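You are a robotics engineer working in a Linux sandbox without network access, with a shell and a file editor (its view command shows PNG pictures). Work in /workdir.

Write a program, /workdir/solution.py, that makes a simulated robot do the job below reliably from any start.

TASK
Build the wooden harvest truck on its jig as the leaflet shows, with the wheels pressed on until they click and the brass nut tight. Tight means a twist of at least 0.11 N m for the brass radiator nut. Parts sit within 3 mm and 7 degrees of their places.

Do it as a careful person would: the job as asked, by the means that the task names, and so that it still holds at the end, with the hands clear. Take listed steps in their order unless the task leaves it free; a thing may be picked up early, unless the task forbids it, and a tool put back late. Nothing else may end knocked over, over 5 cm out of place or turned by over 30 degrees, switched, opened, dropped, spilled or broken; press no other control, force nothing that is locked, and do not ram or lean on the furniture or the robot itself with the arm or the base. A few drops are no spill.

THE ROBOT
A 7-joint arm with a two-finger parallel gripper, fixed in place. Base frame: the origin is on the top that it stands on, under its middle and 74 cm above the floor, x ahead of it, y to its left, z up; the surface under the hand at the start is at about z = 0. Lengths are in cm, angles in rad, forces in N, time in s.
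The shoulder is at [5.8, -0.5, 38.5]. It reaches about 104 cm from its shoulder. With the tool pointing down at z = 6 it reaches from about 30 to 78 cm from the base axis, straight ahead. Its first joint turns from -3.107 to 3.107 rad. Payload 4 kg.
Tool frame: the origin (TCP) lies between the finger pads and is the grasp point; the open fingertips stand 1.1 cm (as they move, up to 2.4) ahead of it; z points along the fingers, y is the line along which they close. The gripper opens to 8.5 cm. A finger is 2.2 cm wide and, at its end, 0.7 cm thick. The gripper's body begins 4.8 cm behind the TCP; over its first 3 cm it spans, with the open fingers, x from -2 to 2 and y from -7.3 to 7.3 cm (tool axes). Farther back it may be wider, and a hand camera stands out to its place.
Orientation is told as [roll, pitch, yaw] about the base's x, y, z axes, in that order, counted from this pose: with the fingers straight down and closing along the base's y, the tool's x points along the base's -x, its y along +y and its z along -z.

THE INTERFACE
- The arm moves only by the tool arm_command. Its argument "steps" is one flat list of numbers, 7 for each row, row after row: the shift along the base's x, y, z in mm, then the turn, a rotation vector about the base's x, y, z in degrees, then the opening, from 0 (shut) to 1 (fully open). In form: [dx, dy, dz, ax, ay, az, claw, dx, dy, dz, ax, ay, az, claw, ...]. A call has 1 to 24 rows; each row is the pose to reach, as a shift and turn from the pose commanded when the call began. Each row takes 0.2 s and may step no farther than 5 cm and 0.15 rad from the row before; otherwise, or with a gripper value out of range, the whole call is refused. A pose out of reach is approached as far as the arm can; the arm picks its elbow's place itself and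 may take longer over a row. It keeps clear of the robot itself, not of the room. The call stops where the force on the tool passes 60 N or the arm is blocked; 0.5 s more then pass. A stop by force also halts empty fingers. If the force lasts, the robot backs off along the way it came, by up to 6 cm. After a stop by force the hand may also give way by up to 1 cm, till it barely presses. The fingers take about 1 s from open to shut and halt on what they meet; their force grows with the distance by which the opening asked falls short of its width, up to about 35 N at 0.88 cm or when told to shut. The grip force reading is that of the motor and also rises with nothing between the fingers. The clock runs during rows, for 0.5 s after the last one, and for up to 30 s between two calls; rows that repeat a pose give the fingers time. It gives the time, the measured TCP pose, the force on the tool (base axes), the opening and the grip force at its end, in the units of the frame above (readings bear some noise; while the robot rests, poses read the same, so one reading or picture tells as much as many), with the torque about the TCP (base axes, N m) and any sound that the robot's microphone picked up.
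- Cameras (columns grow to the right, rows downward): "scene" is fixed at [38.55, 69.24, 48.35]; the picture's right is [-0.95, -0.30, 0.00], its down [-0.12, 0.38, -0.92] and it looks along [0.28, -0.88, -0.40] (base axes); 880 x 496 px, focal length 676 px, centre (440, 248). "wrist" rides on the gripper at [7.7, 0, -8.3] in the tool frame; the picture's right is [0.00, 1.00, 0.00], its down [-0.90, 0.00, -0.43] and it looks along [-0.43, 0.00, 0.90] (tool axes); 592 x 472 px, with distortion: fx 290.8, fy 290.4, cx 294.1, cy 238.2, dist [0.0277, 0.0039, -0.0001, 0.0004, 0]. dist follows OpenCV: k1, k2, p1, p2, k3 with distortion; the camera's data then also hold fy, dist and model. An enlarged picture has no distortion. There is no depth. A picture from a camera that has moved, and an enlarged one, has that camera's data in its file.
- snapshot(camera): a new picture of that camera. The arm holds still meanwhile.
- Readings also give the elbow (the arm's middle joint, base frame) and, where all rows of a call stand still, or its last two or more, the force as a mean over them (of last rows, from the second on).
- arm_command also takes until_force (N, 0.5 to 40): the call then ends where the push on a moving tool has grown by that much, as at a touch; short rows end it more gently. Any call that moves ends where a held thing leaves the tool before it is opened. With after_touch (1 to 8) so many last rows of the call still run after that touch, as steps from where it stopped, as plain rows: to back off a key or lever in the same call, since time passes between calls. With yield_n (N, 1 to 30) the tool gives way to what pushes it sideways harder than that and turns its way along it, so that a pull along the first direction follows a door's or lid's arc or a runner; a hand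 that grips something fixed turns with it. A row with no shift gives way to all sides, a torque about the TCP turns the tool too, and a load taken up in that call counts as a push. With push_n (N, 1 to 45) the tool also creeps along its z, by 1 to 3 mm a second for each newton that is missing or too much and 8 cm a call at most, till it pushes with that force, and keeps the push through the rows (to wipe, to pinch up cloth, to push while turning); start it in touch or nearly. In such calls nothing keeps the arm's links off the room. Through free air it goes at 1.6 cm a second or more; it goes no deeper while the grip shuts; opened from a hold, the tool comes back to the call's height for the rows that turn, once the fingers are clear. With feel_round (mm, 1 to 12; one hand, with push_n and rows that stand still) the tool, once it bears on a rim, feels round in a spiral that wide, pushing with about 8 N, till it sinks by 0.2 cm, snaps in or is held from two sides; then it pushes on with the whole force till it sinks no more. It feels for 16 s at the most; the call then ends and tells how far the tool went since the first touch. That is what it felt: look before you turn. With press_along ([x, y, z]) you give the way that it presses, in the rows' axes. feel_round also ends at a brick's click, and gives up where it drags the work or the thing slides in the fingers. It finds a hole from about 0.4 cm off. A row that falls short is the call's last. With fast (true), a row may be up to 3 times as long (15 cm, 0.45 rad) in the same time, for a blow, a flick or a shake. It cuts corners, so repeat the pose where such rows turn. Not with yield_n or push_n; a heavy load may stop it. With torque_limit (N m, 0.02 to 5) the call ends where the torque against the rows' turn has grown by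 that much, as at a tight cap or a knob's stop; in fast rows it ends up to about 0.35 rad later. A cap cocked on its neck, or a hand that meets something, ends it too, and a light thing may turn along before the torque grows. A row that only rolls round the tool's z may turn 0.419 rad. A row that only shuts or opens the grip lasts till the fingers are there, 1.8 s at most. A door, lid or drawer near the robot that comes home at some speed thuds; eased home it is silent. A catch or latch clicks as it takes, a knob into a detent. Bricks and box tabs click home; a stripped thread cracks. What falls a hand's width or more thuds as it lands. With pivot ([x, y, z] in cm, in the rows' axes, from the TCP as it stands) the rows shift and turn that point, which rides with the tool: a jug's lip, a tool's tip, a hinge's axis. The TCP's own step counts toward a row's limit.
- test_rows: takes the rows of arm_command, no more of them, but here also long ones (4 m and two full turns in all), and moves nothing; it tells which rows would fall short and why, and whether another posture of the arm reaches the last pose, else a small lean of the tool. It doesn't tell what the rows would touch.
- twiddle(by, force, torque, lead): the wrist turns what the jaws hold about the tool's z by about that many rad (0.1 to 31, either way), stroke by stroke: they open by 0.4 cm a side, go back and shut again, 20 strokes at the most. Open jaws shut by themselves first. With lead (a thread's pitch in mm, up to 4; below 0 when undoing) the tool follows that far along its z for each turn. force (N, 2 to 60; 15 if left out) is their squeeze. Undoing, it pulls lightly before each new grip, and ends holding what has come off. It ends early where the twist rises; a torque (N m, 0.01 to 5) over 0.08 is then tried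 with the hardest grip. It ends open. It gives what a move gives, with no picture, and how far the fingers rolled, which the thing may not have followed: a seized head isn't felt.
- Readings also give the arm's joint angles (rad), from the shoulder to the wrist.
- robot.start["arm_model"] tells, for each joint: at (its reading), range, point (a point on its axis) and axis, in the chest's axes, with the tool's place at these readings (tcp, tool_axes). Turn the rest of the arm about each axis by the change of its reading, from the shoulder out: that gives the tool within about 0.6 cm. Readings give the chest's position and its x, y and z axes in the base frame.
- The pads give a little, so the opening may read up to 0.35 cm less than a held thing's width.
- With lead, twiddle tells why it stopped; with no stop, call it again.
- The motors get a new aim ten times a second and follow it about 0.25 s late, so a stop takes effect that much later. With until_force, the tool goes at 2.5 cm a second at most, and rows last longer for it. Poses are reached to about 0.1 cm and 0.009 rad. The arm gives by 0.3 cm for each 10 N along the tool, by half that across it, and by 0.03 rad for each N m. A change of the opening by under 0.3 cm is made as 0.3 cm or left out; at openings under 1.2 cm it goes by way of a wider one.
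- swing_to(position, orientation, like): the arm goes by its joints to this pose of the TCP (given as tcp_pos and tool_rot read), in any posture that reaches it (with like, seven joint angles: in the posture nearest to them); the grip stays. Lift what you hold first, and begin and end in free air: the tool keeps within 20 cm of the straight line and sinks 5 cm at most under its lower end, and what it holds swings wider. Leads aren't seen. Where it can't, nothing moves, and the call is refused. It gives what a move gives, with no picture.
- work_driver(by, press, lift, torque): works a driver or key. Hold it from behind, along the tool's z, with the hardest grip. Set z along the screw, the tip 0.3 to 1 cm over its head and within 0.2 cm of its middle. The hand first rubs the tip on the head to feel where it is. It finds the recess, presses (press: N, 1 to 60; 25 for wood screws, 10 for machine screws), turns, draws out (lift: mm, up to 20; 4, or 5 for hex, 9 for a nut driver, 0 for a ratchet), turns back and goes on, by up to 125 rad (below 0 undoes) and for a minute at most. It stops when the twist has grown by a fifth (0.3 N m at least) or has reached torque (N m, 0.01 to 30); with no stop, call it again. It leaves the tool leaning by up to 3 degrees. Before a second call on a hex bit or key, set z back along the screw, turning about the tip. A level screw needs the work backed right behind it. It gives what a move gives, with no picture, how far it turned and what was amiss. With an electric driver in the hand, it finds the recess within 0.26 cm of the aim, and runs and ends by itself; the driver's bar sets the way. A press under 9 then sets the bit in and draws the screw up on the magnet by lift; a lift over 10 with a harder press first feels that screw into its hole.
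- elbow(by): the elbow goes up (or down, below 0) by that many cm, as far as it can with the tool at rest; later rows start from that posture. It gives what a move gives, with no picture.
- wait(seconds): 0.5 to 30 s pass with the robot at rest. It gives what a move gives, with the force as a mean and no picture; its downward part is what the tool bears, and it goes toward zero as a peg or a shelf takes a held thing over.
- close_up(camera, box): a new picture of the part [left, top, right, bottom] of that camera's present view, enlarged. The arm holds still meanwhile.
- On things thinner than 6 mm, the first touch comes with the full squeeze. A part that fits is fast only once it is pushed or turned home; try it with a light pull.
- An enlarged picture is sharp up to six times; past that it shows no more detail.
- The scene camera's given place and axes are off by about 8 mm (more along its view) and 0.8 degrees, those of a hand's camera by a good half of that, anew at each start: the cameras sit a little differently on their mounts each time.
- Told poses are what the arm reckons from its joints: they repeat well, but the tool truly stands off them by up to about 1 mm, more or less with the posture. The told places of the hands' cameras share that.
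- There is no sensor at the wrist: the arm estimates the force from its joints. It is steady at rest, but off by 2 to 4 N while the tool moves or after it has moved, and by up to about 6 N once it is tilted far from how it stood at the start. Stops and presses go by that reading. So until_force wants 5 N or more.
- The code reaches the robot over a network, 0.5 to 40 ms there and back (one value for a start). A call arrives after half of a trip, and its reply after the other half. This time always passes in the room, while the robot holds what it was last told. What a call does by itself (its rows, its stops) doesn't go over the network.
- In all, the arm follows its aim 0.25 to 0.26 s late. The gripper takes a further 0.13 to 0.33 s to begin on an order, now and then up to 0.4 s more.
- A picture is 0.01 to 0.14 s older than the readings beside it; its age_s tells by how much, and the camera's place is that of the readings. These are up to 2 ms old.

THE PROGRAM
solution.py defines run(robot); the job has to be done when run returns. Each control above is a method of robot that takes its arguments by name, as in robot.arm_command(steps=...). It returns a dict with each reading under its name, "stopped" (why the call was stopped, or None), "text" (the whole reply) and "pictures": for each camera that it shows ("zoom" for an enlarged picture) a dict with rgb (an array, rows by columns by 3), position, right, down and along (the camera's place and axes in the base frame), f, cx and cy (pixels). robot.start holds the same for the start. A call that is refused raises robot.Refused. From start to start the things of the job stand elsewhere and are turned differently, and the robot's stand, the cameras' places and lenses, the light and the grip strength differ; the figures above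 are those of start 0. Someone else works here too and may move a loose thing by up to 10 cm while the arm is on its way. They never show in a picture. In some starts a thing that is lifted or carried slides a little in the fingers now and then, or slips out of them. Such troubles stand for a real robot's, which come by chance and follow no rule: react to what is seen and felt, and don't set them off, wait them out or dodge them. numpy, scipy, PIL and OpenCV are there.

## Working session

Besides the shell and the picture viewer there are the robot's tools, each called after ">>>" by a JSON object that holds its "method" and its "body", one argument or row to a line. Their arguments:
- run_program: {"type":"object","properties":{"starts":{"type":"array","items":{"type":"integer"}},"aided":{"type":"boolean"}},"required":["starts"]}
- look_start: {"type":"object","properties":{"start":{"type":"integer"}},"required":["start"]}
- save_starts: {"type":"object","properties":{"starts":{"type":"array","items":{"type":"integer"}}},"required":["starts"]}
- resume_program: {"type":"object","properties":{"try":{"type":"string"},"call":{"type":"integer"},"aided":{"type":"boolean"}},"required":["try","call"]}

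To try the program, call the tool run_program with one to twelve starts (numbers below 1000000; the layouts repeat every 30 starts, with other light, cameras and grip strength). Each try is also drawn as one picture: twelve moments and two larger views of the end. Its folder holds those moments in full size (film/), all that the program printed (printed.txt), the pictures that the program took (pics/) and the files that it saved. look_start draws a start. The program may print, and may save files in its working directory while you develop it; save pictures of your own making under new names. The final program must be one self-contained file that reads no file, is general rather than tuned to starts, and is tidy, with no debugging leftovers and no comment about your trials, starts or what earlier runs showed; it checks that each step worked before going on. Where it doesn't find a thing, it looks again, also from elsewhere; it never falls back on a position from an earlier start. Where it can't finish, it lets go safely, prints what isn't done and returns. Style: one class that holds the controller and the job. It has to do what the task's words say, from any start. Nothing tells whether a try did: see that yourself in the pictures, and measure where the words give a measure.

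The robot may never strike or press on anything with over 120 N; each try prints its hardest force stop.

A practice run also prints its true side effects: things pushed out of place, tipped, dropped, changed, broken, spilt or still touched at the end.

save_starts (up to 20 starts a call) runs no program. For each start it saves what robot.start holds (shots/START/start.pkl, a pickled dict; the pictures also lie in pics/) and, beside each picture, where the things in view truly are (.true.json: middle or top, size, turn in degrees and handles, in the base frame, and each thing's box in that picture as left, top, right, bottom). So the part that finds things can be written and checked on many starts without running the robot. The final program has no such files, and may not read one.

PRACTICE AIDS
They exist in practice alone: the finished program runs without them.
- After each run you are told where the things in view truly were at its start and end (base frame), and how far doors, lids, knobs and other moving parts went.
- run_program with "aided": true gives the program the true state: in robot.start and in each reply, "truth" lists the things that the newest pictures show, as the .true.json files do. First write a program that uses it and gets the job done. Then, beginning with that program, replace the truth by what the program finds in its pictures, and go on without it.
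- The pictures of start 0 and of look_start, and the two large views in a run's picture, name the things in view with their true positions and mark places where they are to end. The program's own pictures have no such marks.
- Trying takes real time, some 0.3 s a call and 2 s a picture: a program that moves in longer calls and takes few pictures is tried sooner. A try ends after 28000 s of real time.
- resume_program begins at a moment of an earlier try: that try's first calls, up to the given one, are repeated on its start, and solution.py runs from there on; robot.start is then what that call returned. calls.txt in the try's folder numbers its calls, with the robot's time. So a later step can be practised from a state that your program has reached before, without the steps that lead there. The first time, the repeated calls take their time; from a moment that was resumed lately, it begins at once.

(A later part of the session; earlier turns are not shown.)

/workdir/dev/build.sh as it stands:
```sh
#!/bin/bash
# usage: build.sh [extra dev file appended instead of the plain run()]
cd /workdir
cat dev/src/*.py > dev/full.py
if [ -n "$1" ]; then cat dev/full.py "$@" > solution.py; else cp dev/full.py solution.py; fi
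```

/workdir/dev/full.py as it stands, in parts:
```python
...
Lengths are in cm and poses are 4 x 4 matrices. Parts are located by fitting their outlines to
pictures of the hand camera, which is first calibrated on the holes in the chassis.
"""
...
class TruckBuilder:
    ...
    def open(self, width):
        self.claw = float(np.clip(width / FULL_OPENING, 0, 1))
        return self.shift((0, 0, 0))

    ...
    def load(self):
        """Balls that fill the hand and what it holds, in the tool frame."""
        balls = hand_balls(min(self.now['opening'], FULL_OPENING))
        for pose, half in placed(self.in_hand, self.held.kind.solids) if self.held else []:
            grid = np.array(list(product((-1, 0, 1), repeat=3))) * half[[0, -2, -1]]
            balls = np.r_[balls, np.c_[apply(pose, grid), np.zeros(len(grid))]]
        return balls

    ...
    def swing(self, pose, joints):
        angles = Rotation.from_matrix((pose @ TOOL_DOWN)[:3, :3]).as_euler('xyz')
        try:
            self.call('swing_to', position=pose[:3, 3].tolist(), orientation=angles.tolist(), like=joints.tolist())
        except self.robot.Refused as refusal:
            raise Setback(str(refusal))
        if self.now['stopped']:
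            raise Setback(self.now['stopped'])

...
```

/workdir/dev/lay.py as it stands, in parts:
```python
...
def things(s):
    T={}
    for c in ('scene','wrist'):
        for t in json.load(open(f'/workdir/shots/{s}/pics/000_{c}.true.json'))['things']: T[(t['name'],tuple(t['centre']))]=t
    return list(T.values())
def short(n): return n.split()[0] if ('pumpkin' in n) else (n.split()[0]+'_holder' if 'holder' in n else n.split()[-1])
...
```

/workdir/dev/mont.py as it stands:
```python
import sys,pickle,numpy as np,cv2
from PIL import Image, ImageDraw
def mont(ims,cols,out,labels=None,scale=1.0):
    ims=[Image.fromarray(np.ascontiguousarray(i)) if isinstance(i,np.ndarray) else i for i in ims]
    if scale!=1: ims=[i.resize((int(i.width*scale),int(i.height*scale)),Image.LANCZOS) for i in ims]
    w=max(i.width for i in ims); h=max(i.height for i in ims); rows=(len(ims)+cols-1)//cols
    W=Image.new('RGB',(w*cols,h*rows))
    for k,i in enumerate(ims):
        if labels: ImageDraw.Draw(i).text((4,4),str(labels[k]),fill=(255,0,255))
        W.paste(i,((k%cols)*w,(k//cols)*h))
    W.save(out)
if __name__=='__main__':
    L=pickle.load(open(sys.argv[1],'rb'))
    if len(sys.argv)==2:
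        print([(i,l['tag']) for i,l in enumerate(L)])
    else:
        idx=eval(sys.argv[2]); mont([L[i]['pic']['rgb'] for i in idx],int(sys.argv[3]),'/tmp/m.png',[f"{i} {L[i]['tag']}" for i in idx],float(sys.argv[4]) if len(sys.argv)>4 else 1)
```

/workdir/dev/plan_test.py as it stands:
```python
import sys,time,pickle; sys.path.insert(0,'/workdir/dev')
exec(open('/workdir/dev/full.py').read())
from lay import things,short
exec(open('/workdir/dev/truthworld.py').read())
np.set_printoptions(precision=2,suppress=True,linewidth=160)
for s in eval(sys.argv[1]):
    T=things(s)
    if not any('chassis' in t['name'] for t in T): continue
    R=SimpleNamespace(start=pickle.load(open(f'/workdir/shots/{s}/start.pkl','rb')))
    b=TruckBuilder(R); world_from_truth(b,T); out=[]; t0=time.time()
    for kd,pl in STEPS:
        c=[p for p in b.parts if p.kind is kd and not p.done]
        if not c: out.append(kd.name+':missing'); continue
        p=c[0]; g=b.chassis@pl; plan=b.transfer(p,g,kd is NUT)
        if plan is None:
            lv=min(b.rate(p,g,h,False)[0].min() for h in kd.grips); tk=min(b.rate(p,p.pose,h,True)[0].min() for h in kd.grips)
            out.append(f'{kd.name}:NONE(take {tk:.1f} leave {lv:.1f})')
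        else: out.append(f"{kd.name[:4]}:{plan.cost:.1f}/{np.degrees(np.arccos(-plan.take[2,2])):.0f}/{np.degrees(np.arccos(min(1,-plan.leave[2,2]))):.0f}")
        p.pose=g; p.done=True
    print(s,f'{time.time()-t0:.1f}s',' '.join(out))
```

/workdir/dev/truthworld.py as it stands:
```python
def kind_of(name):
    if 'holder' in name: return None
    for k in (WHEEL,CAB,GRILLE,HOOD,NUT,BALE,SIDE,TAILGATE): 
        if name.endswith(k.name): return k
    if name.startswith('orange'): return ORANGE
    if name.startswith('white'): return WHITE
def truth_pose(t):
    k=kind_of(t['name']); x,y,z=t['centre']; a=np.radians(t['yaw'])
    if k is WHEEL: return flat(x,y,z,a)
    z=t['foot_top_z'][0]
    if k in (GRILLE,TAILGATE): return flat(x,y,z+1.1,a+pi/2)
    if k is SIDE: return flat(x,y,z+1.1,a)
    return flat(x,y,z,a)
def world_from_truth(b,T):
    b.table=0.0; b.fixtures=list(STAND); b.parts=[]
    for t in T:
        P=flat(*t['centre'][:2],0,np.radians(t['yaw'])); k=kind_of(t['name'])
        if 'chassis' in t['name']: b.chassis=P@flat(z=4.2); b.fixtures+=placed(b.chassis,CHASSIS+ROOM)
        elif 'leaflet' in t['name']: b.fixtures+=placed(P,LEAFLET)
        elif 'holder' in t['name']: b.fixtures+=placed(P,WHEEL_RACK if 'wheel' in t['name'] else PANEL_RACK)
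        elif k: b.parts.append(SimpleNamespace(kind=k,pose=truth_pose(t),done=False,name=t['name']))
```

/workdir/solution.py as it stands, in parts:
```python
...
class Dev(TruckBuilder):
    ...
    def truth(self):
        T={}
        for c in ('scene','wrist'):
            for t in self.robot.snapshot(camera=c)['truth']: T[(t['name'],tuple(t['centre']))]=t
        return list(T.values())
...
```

```bash
cd /workdir && grep -v "joints allow a turn about the tool's z of: \[[-0-9., ]*\]\"\]" runs/006_start9/printed.txt | cut -c1-220 | head -190
```

```text
== wheel t 1.0 cost 1.69
   swing 9.4s dq 0.008 dp [ 0.01  0.01 -0.06] []
 grip 4.96 27.3 [0.0, -1.2, 2.0]
 lifted 4.96 [-1.0, 2.2, -2.3]
   swing 1.2s dq 0.037 dp [ 0.01 -0.02  0.05] []
   swing 5.0s dq 0.023 dp [-0.03 -0.04 -0.04] []
   e [-0.04  1.42 -0.02] f [0.21 0.78 0.3 ] 4.92
   e [-0.05  1.35 -0.03] f [-0.    4.38  0.2 ] 4.92
   e [-0.05  1.35 -0.03] f [-0.42  7.07  1.8 ] 4.92
   e [-0.07  1.37  0.02] f [-1.06 11.38  2.8 ] 4.92
   e [-0.07  1.28  0.03] f [-0.42 14.    4.  ] 4.92
   e [-0.05  1.18  0.05] f [-1.91 16.19  4.9 ] 4.88
   e [-0.08  0.92  0.09] f [-1.98 15.56  5.6 ] 4.88
   e [-0.12  0.46  0.09] f [-1.91 13.36  5.4 ] 4.88
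   e [-0.12  0.12  0.06] f [-2.33 14.07  4.  ] 4.88
   e [-0.1  -0.05  0.05] f [-2.55 16.12  3.8 ] 4.88
   relaxed [-10.2   7.7   2.8]
 end [-0.69  1.63 -2.7 ] 100.0 0 [43.3, 11.8, 0.8]
== wheel t 41.5 cost 0.57
   swing 6.1s dq 0.017 dp [-0.01 -0.02  0.02] []
 grip 4.92 27.5 [-1.0, -1.6, -0.7]
 lifted 4.92 [-0.6, -0.5, -1.2]
   swing 2.0s dq 0.006 dp [ 0.01  0.04 -0.05] []
   swing 1.9s dq 0.007 dp [0.02 0.06 0.  ] []
   e [0.02 1.42 0.01] f [0.71 0.57 0.2 ] 4.92
   e [0.   1.1  0.07] f [ 2.19 -0.07  1.6 ] 4.92
   e [-0.02  0.74  0.06] f [ 2.47 -0.35  0.6 ] 4.92
   e [0.02 0.52 0.05] f [0.28 0.85 3.4 ] 4.92
   e [0.02 0.23 0.07] f [2.12 1.13 1.2 ] 4.92
   e [0.02 0.01 0.07] f [1.27 2.4  1.3 ] 4.92
   ! arm_command ["joints allow a turn about the tool's z of: [2.618, -5.061]", 'heard: snap']
   e [ 0.06 -0.1   0.1 ] f [0.28 5.23 3.2 ] 4.92
   e [ 0.06 -0.1   0.1 ] f [0.28 8.91 3.9 ] 4.92
   e [ 0.06 -0.12  0.1 ] f [ 0.42 12.45  4.5 ] 4.92
   e [ 0.07 -0.14  0.1 ] f [-0.49 16.9   5.7 ] 4.92
   relaxed [-9.8  9.1  5. ]
 end [-0.04 -0.07  0.  ] 44.0 90 [55.0, 21.1, 3.5]
== wheel t 76.8 cost 0.60
   swing 5.2s dq 0.021 dp [-0.01 -0.03  0.03] []
   swing 5.0s dq 0.005 dp [-0.01  0.04  0.02] []
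 grip 4.92 27.9 [-1.8, -1.6, -0.5]
 lifted 4.92 [-0.8, 1.0, -1.8]
   swing 2.1s dq 0.035 dp [ 0.08 -0.01  0.03] []
   swing 1.5s dq 0.045 dp [-0.    0.02 -0.03] []
   e [ 0.04 -1.39 -0.02] f [-1.2  -0.35  0.6 ] 4.92
   e [-0.02 -1.21 -0.03] f [-0.71 -0.42  0.6 ] 4.92
   e [-0.03 -0.9  -0.02] f [-2.83 -0.85  1.8 ] 4.92
   e [-0.03 -0.58 -0.03] f [-2.19 -1.63  0.  ] 4.92
   e [-0.   -0.24 -0.03] f [-1.84 -0.57 -0.1 ] 4.92
   e [ 0.   -0.01 -0.01] f [-2.05 -1.48  0.3 ] 4.92
   ! arm_command ["joints allow a turn about the tool's z of: [6.283, -1.745]", 'heard: snap']
   e [-0.03  0.09  0.01] f [-1.98 -5.09  0.7 ] 4.92
   e [-0.08  0.13  0.08] f [-3.04 -9.12 -0.3 ] 4.92
   e [-0.08  0.14  0.09] f [ -3.75 -12.94   0.2 ] 4.92
   e [-0.08  0.15  0.09] f [ -3.96 -16.55  -0.6 ] 4.92
   relaxed [  6.4 -11.3   0. ]
 end [-0.12  0.07  0.  ] 44.0 90 [50.6, 5.3, 3.5]
== wheel t 114.3 cost 0.66
   swing 2.0s dq 0.017 dp [-0.01  0.01  0.06] []
   swing 1.1s dq 0.028 dp [ 0.04  0.02 -0.03] []
 grip 4.92 27.7 [-1.6, 0.7, 0.7]
 lifted 4.92 [2.0, 1.9, -1.9]
   swing 2.6s dq 0.042 dp [-0.01 -0.01  0.05] []
   swing 2.0s dq 0.007 dp [-0.06  0.03 -0.02] []
   e [-0.03 -1.34  0.04] f [ 0.07 -1.34 -0.3 ] 4.92
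   e [-0.03 -1.02  0.02] f [-0.07 -0.35 -1.3 ] 4.92
   e [-0.01 -0.73  0.03] f [-0.    0.57 -1.5 ] 4.92
   e [-0.06 -0.48  0.02] f [-0.49  1.34 -1.5 ] 4.92
   e [-0.04 -0.17  0.01] f [-0.85  0.85 -1.4 ] 4.92
   e [-0.01  0.09 -0.01] f [-0.71 -0.57 -2.2 ] 4.92
   ! arm_command ["joints allow a turn about the tool's z of: [5.934, -1.571]", 'heard: snap']
   e [-0.02  0.21  0.04] f [ 0.85 -3.68 -2.1 ] 4.92
   e [-0.02  0.21  0.07] f [ 1.13 -6.51 -2.8 ] 4.92
   e [0.03 0.24 0.12] f [  2.76 -10.68  -2.8 ] 4.92
   e [0.04 0.26 0.17] f [  3.68 -14.14  -4.3 ] 4.92
   relaxed [ 9.6 -6.5 -3.5]
 end [0.17 0.28 1.1 ] 49.0 84 [60.7, 15.7, 4.6]
== cab t 145.5 cost 0.81
   swing 3.1s dq 0.014 dp [-0.04  0.    0.04] []
 grip 5.8 28.2 [0.1, -0.4, 1.0]
 lifted 5.8 [1.8, 0.3, -4.2]
   swing 2.8s dq 0.006 dp [0.02 0.02 0.03] []
   swing 1.4s dq 0.003 dp [ 0.05 -0.   -0.05] []
   e [ 0.04 -0.04  1.53] f [-1.56  0.85  5.7 ] 5.8
   e [ 0.06 -0.04  1.51] f [-3.46  1.77 11.7 ] 5.8
   e [ 0.07 -0.04  1.47] f [-4.45  2.33 15.5 ] 5.8
   e [ 0.22 -0.    1.14] f [-1.84  2.26 15.8 ] 5.8
   e [ 0.29 -0.    0.88] f [-1.56  2.97 17.3 ] 5.8
   e [0.3  0.08 0.73] f [-2.05  3.89 20.5 ] 5.8
   e [0.33 0.08 0.37] f [-2.19  3.46 20.4 ] 5.8
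   e [0.31 0.09 0.3 ] f [-2.12  4.24 21.  ] 5.8
   e [0.28 0.08 0.2 ] f [-2.47  4.31 21.  ] 5.8
   e [0.31 0.06 0.03] f [-1.41  4.67 20.  ] 5.8
   relaxed [-0.6  3.   8.3]
 end [-0.09  0.42  0.  ] 46.0 8 [52.0, 13.0, 7.9]
== grille t 176.1 cost 0.73
   swing 3.7s dq 0.014 dp [ 0.01 -0.02 -0.03] []
 grip 0.79 28.0 [-0.4, 0.6, 0.1]
 lifted 0.79 [-0.9, 0.0, -0.1]
   swing 4.9s dq 0.045 dp [ 0.04 -0.02  0.01] []
   swing 1.5s dq 0.026 dp [-0.04 -0.01 -0.05] []
   e [-0.03 -0.1   1.18] f [-1.27 -0.71  4.4 ] 0.79
   e [-0.03 -0.1   1.18] f [-1.56  0.    9.8 ] 0.79
   e [ 0.03 -0.08  1.1 ] f [-2.33  0.64 15.1 ] 0.79
   e [ 0.05 -0.1   0.85] f [-2.47  0.07 15.7 ] 0.79
   e [ 0.01 -0.13  0.5 ] f [-1.84 -0.   15.3 ] 0.79
   e [ 0.   -0.15  0.22] f [-2.12  0.57 14.5 ] 0.79
   e [ 0.02 -0.14  0.01] f [-1.98  0.71 13.2 ] 0.79
   e [ 0.01 -0.2  -0.05] f [-1.77  0.49 13.6 ] 0.79
   e [ 0.04 -0.17 -0.25] f [-2.12  0.99 14.3 ] 0.79
   relaxed [ 1.  -0.4  3.5]
 end [-6.07 -0.14 -1.9 ] -22.0 87 [41.1, 1.3, 1.8]
== hood t 209.7 cost 0.14
   swing 2.9s dq 0.042 dp [-0.02  0.02 -0.01] []
   swing 1.0s dq 0.024 dp [-0.04  0.02 -0.02] []
MOVED {'name': 'teal truck hood', 'centre': [42.6, 17.8, 1.7], 'size': [6.4, 4.8, 3.4], 'yaw': 92.0, 'tilt': 0, 'foot_top_z': [0.0, 3.4]}
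   swing 1.1s dq 0.044 dp [-0.02 -0.05 -0.  ] []
 grip 4.8 27.7 [-0.5, 0.6, 0.9]
 lifted 4.8 [-1.0, 1.2, -2.6]
   swing 1.7s dq 0.014 dp [ 0.01 -0.    0.01] []
   swing 1.4s dq 0.041 dp [-0.03  0.01 -0.02] []
   e [-0.01 -0.01  4.44] f [-0.35  0.64  5.3 ] 4.8
   e [ 0.01 -0.01  4.43] f [-1.34  1.34 11.3 ] 4.8
   e [ 0.27 -0.06  4.16] f [ 0.21  2.05 11.8 ] 4.8
   e [ 0.37 -0.04  4.03] f [ 1.2   2.47 15.7 ] 4.8
   e [ 0.46 -0.05  3.72] f [ 2.69  3.11 14.8 ] 4.8
   e [ 0.4  -0.04  3.48] f [ 2.12  3.25 16.1 ] 4.8
   e [ 0.41 -0.04  3.08] f [ 1.63  2.9  13.5 ] 4.8
   e [ 0.39 -0.05  3.01] f [ 0.49  3.75 18.2 ] 4.8
   e [ 0.34 -0.07  2.85] f [-0.64  4.17 21.  ] 4.8
   e [ 0.33 -0.09  2.39] f [-1.2   3.75 18.2 ] 4.8
   e [ 0.33 -0.11  1.96] f [-0.49  1.91 14.8 ] 4.8
   e [ 0.33 -0.11  1.66] f [ 0.78  2.19 14.2 ] 4.8
   e [ 0.3  -0.09  1.51] f [-0.85  2.83 17.8 ] 4.8
   e [ 0.32 -0.08  1.47] f [-2.47  3.32 24.  ] 4.8
   e [ 0.33 -0.08  1.46] f [-3.61  4.03 29.1 ] 4.8
   relaxed [-0.9  1.2 11.8]
 end [ 0.45 -0.14  2.8 ] 45.0 23 [48.4, 8.6, 9.9]
== nut t 245.7 cost 0.01
   swing 10.8s dq 0.031 dp [ 0.02  0.   -0.07] []
   swing 3.9s dq 0.01 dp [-0.04 -0.06 -0.01] []
 grip 2.08 27.3 [0.8, 1.2, 1.1]
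 lifted 2.08 [-1.1, 1.6, 0.2]
   swing 4.2s dq 0.037 dp [-0.04 -0.    0.02] []
   swing 7.4s dq 0.015 dp [ 0.02  0.03 -0.02] []
   swing 4.0s dq 0.02 dp [0.33 0.22 0.84] []
   ! arm_command ["joints allow a turn about the tool's z of: [1.571, -6.283]", 'stops so far: 1, the hardest at 81 N', 'stopped in row 2: the force on the tool passed its limit at 81 N (the readings are from after the s
Traceback (most recent call last):
  File "solution.py", line 514, in run
    Dev(robot).job()
    ~~~~~~~~~~~~~~^^
  File "solution.py", line 493, in job
    self.travel(self.above(pre)); self.settle(pre)
                                  ~~~~~~~~~~~^^^^^
  File "solution.py", line 311, in settle
    raise Setback(self.now['stopped'])
<run_path>.Setback: stopped in row 2: the force on the tool passed its limit at 81 N (the readings are from after the stop); the commanded pose is now the measured one
```

View /workdir/runs/006_start9/film.png

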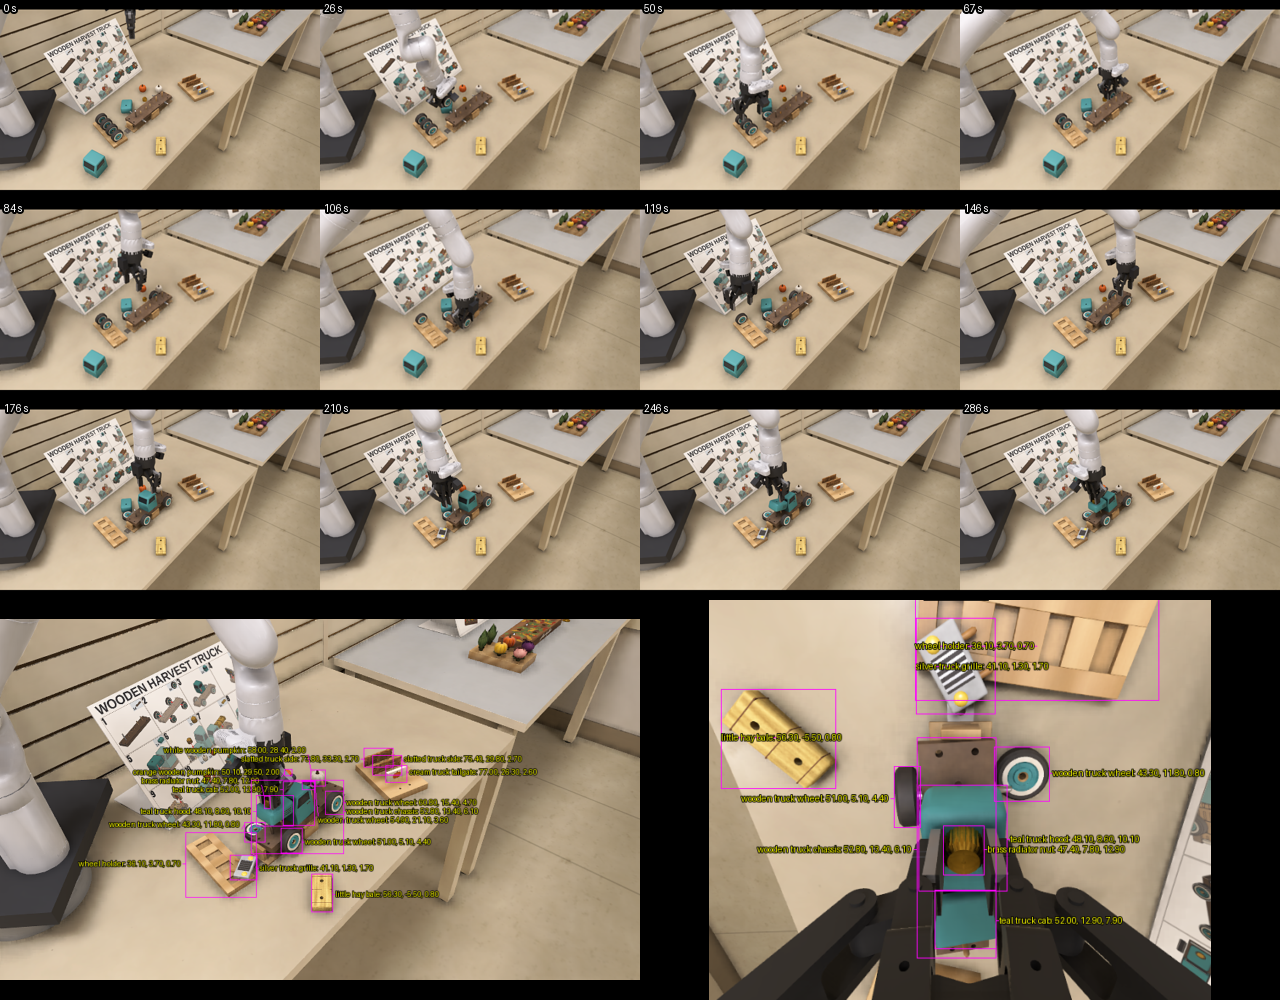

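```bash
cd /workdir && ls runs/006_start9/pics | head -30; ls runs/006_start9/film; head -30 runs/006_start9/calls.txt | cut -c1-200; python3 - <<'E'
import sys,glob; sys.path.insert(0,'dev')
from mont import mont
from PIL import Image
f=sorted(glob.glob('runs/006_start9/pics/*zoom*.png'))
mont([Image.open(x).convert('RGB') for x in f[:6]],3,'/tmp/m.png',f[:6],0.8)
E
```

```text
000_scene.json
000_scene.png
000_wrist.json
000_wrist.png
005_scene.json
005_scene.png
006_wrist.json
006_wrist.png
022_zoom.json
022_zoom.png
039_scene.json
039_scene.png
040_wrist.json
040_wrist.png
044_scene.json
044_scene.png
045_wrist.json
045_wrist.png
061_zoom.json
061_zoom.png
079_scene.json
079_scene.png
080_wrist.json
080_wrist.png
085_scene.json
085_scene.png
086_wrist.json
086_wrist.png
102_zoom.json
102_zoom.png
00_0s.png
01_26s.png
02_50s.png
03_67s.png
04_84s.png
05_106s.png
06_119s.png
07_146s.png
08_176s.png
09_210s.png
10_246s.png
11_286s.png
1 1.0 s arm_command
2 2.9 s arm_command
3 12.3 s swing_to
4 12.4 s snapshot
5 12.4 s snapshot
6 13.5 s arm_command
7 14.6 s arm_command
8 15.3 s arm_command
9 16.0 s arm_command
10 16.7 s arm_command
11 18.8 s arm_command
12 20.1 s arm_command
13 21.3 s swing_to
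14 26.3 s swing_to
15 27.4 s arm_command
16 28.1 s arm_command
17 28.9 s arm_command
18 29.6 s arm_command
19 29.6 s close_up
20 30.3 s arm_command
21 31.0 s arm_command
22 31.8 s arm_command
23 32.5 s arm_command
24 33.2 s arm_command
25 33.9 s arm_command
26 34.6 s arm_command
27 35.4 s arm_command
28 36.1 s arm_command
29 36.9 s arm_command
30 37.6 s arm_command
```

View /tmp/m.png

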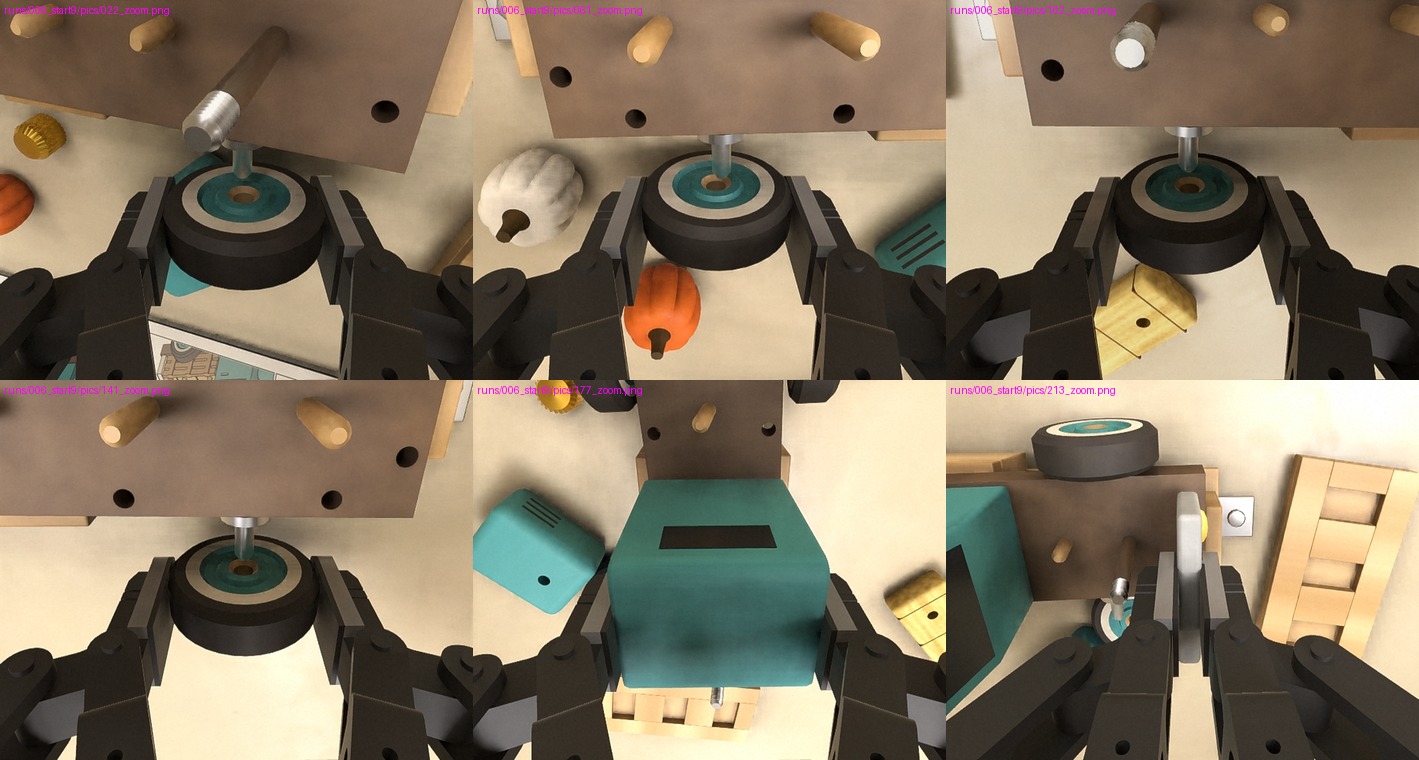

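```bash
cd /workdir
cat > dev/col.py <<'E'
import sys,pickle,json; sys.path.insert(0,'dev')
exec(open('dev/full.py').read()); exec(open('dev/truthworld.py').read())
from lay import things,short
import matplotlib
np.set_printoptions(precision=2,suppress=True,linewidth=160)
E
python3 - <<'E'
import sys,pickle,json; sys.path.insert(0,'dev')
exec(open('dev/full.py').read()); exec(open('dev/truthworld.py').read())
from lay import things,short
np.set_printoptions(precision=2,suppress=True,linewidth=160)
S={}
for s in range(20):
    d=pickle.load(open(f'shots/{s}/start.pkl','rb')); T=things(s)
    for cam in ('scene','wrist'):
        p=d['pictures'][cam]; A=np.array([p['right'],p['down'],p['along']]); L=np.log(p['rgb'].astype(np.float32)+8)
        F=np.dstack([L[...,0]-L[...,1],L[...,2]-L[...,1],L.mean(2)]); H,W=F.shape[:2]
        def samp(P):
            v=(P-p['position'])@A.T; u=(v[:,:2]/v[:,2:]*p['f']+[p['cx'],p['cy']]).astype(int); ok=(u>=0).all(1)&(u[:,0]<W)&(u[:,1]<H)&(v[:,2]>0)
            return F[u[ok,1],u[ok,0]]
        C=np.array([t['centre'] for t in T if 'leaflet' not in t['name']]); C[:,2]=0
        rs=np.random.RandomState(0); tab=samp(np.repeat(C,200,0)+rs.uniform(-8,8,(len(C)*200,3))*[1,1,0])
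        if len(tab)<300: continue
        tab=np.median(tab[tab[:,2]>np.percentile(tab[:,2],40)],0); S.setdefault(('TABLE',cam),[]).append(tab)
        for t in json.load(open(f'shots/{s}/pics/000_{cam}.true.json'))['things']:
            b=t.get('box') or t.get('box_px')
            if b is None: print(t); raise SystemExit
            c=np.array([b[0]+b[2],b[1]+b[3]])/2; h=np.array([b[2]-b[0],b[3]-b[1]])*0.2+1
            if min(b[:2])<=0 or b[2]>=W-1 or b[3]>=H-1: continue
            x=F[int(c[1]-h[1]):int(c[1]+h[1]),int(c[0]-h[0]):int(c[0]+h[0])].reshape(-1,3)
            S.setdefault((short(t['name']),cam),[]).append(np.median(x,0)-tab)
for k in sorted(S):
    a=np.array(S[k]); print(k,len(a),np.percentile(a,10,0),np.median(a,0),np.percentile(a,90,0))
E
```

```text
{'name': 'slatted truck side', 'centre': [38.0, 15.8, 2.7], 'size': [8.4, 0.7, 3.9], 'yaw': 137.0, 'tilt': 0, 'foot_top_z': [0.7, 4.6]}
```

```bash
cd /workdir && python3 - <<'E'
import sys,pickle,json; sys.path.insert(0,'dev')
exec(open('dev/full.py').read()); exec(open('dev/truthworld.py').read())
from lay import things,short
np.set_printoptions(precision=2,suppress=True,linewidth=160)
S={}
for s in range(20):
    d=pickle.load(open(f'shots/{s}/start.pkl','rb')); T=things(s)
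    for cam in ('scene','wrist'):
        p=d['pictures'][cam]; A=np.array([p['right'],p['down'],p['along']]); L=np.log(p['rgb'].astype(np.float32)+8)
        F=np.dstack([L[...,0]-L[...,1],L[...,2]-L[...,1],L.mean(2)]); H,W=F.shape[:2]
        def samp(P):
            v=(P-p['position'])@A.T; u=(v[:,:2]/v[:,2:]*p['f']+[p['cx'],p['cy']]).astype(int); ok=(u>=0).all(1)&(u[:,0]<W)&(u[:,1]<H)&(v[:,2]>0)
            return F[u[ok,1],u[ok,0]]
        C=np.array([t['centre'] for t in T if 'leaflet' not in t['name']]); C[:,2]=0
        rs=np.random.RandomState(0); tab=samp(np.repeat(C,200,0)+rs.uniform(-8,8,(len(C)*200,3))*[1,1,0])
        if len(tab)<300: continue
        tab=np.median(tab[tab[:,2]>np.percentile(tab[:,2],40)],0); S.setdefault(('TABLE',cam),[]).append(tab)
        for t in json.load(open(f'shots/{s}/pics/000_{cam}.true.json'))['things']:
            b=[v for k,v in t.items() if 'box' in k]
            if not b: continue
            b=b[0]
            c=np.array([b[0]+b[2],b[1]+b[3]])/2; h=np.array([b[2]-b[0],b[3]-b[1]])*0.2+1
            if min(b[:2])<=0 or b[2]>=W-1 or b[3]>=H-1: continue
            x=F[int(c[1]-h[1]):int(c[1]+h[1]),int(c[0]-h[0]):int(c[0]+h[0])].reshape(-1,3)
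            S.setdefault((short(t['name']),cam),[]).append(np.median(x,0)-tab)
for k in sorted(S):
    a=np.array(S[k]); print(k,len(a),np.percentile(a,10,0),np.median(a,0),np.percentile(a,90,0))
from mont import mont
mont([pickle.load(open(f'shots/{s}/start.pkl','rb'))['pictures']['wrist']['rgb'] for s in range(20)],5,'/tmp/m.png',list(range(20)),0.6)
E
```

```text
('TABLE', 'scene') 20 [ 0.06 -0.24  4.98] [ 0.11 -0.21  5.1 ] [ 0.13 -0.18  5.19]
('TABLE', 'wrist') 20 [ 0.07 -0.22  5.06] [ 0.1  -0.2   5.17] [ 0.12 -0.17  5.31]
('bale', 'scene') 20 [ 0.07 -0.38 -0.09] [ 0.08 -0.36 -0.05] [ 0.08 -0.35  0.01]
('bale', 'wrist') 17 [ 0.07 -0.4  -0.11] [ 0.08 -0.38 -0.06] [ 0.09 -0.37 -0.04]
('cab', 'scene') 17 [-0.6   0.11 -0.91] [-0.58  0.15 -0.52] [-0.53  0.17 -0.15]
('cab', 'wrist') 12 [-0.57  0.03 -0.89] [-0.55  0.07 -0.8 ] [-0.49  0.1  -0.66]
('chassis', 'scene') 15 [ 0.11 -0.07 -0.58] [ 0.13 -0.06 -0.55] [ 0.13 -0.02 -0.51]
('chassis', 'wrist') 12 [ 0.1  -0.04 -0.59] [ 0.11 -0.03 -0.51] [ 0.12 -0.01 -0.47]
('grille', 'scene') 20 [-0.02 -0.07 -0.73] [ 0.02 -0.   -0.37] [ 0.04  0.08 -0.07]
('grille', 'wrist') 6 [ 0.01 -0.04 -0.78] [ 0.03  0.02 -0.68] [ 0.04  0.04 -0.38]
('hood', 'scene') 20 [-0.64  0.16 -0.31] [-0.63  0.17 -0.2 ] [-0.59  0.18 -0.16]
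('hood', 'wrist') 16 [-0.59  0.14 -0.33] [-0.56  0.15 -0.2 ] [-0.56  0.17 -0.14]
('leaflet', 'scene') 10 [-0.06  0.11  0.15] [-0.05  0.12  0.19] [-0.04  0.14  0.27]
('nut', 'scene') 20 [ 0.18 -1.09 -1.01] [ 0.22 -0.98 -0.82] [ 0.24 -0.78 -0.58]
('nut', 'wrist') 16 [ 0.07 -0.99 -0.97] [ 0.19 -0.91 -0.82] [ 0.24 -0.62 -0.15]
('orange', 'scene') 20 [ 0.56 -0.58 -0.67] [ 0.61 -0.55 -0.54] [ 0.63 -0.41 -0.44]
('orange', 'wrist') 11 [ 0.55 -0.59 -0.74] [ 0.58 -0.43 -0.53] [ 0.65 -0.39 -0.47]
('rail_holder', 'scene') 2 [ 0.13 -0.19 -0.37] [ 0.13 -0.19 -0.34] [ 0.14 -0.19 -0.31]
('rail_holder', 'wrist') 2 [ 0.11 -0.18 -0.43] [ 0.12 -0.14 -0.4 ] [ 0.14 -0.11 -0.36]
('side', 'scene') 40 [ 0.22 -0.36 -0.98] [ 0.25 -0.3  -0.82] [ 0.29 -0.24 -0.47]
('side', 'wrist') 14 [ 0.17 -0.38 -1.21] [ 0.28 -0.35 -1.02] [ 0.3  -0.18 -0.45]
('tailgate', 'scene') 20 [-0.01 -0.07 -0.52] [ 0.07 -0.02 -0.39] [0.11 0.04 0.09]
('tailgate', 'wrist') 7 [ 0.04 -0.19 -0.8 ] [ 0.12 -0.13 -0.48] [ 0.23  0.   -0.18]
('wheel', 'scene') 80 [-0.06  0.08 -0.97] [-0.03  0.1  -0.87] [-0.01  0.12 -0.72]
('wheel', 'wrist') 60 [-0.09 -0.04 -1.38] [-0.02  0.02 -1.14] [ 0.01  0.07 -0.93]
('wheel_holder', 'scene') 5 [-0.02 -0.17 -0.7 ] [ 0.12 -0.11 -0.64] [ 0.13  0.05 -0.46]
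('wheel_holder', 'wrist') 4 [ 0.02 -0.11 -1.05] [ 0.07 -0.06 -0.83] [ 0.1   0.   -0.74]
('white', 'scene') 20 [-0.04  0.07  0.04] [-0.03  0.08  0.12] [-0.02  0.09  0.21]
('white', 'wrist') 10 [-0.04  0.02 -0.12] [-0.03  0.07  0.15] [-0.    0.08  0.19]
```

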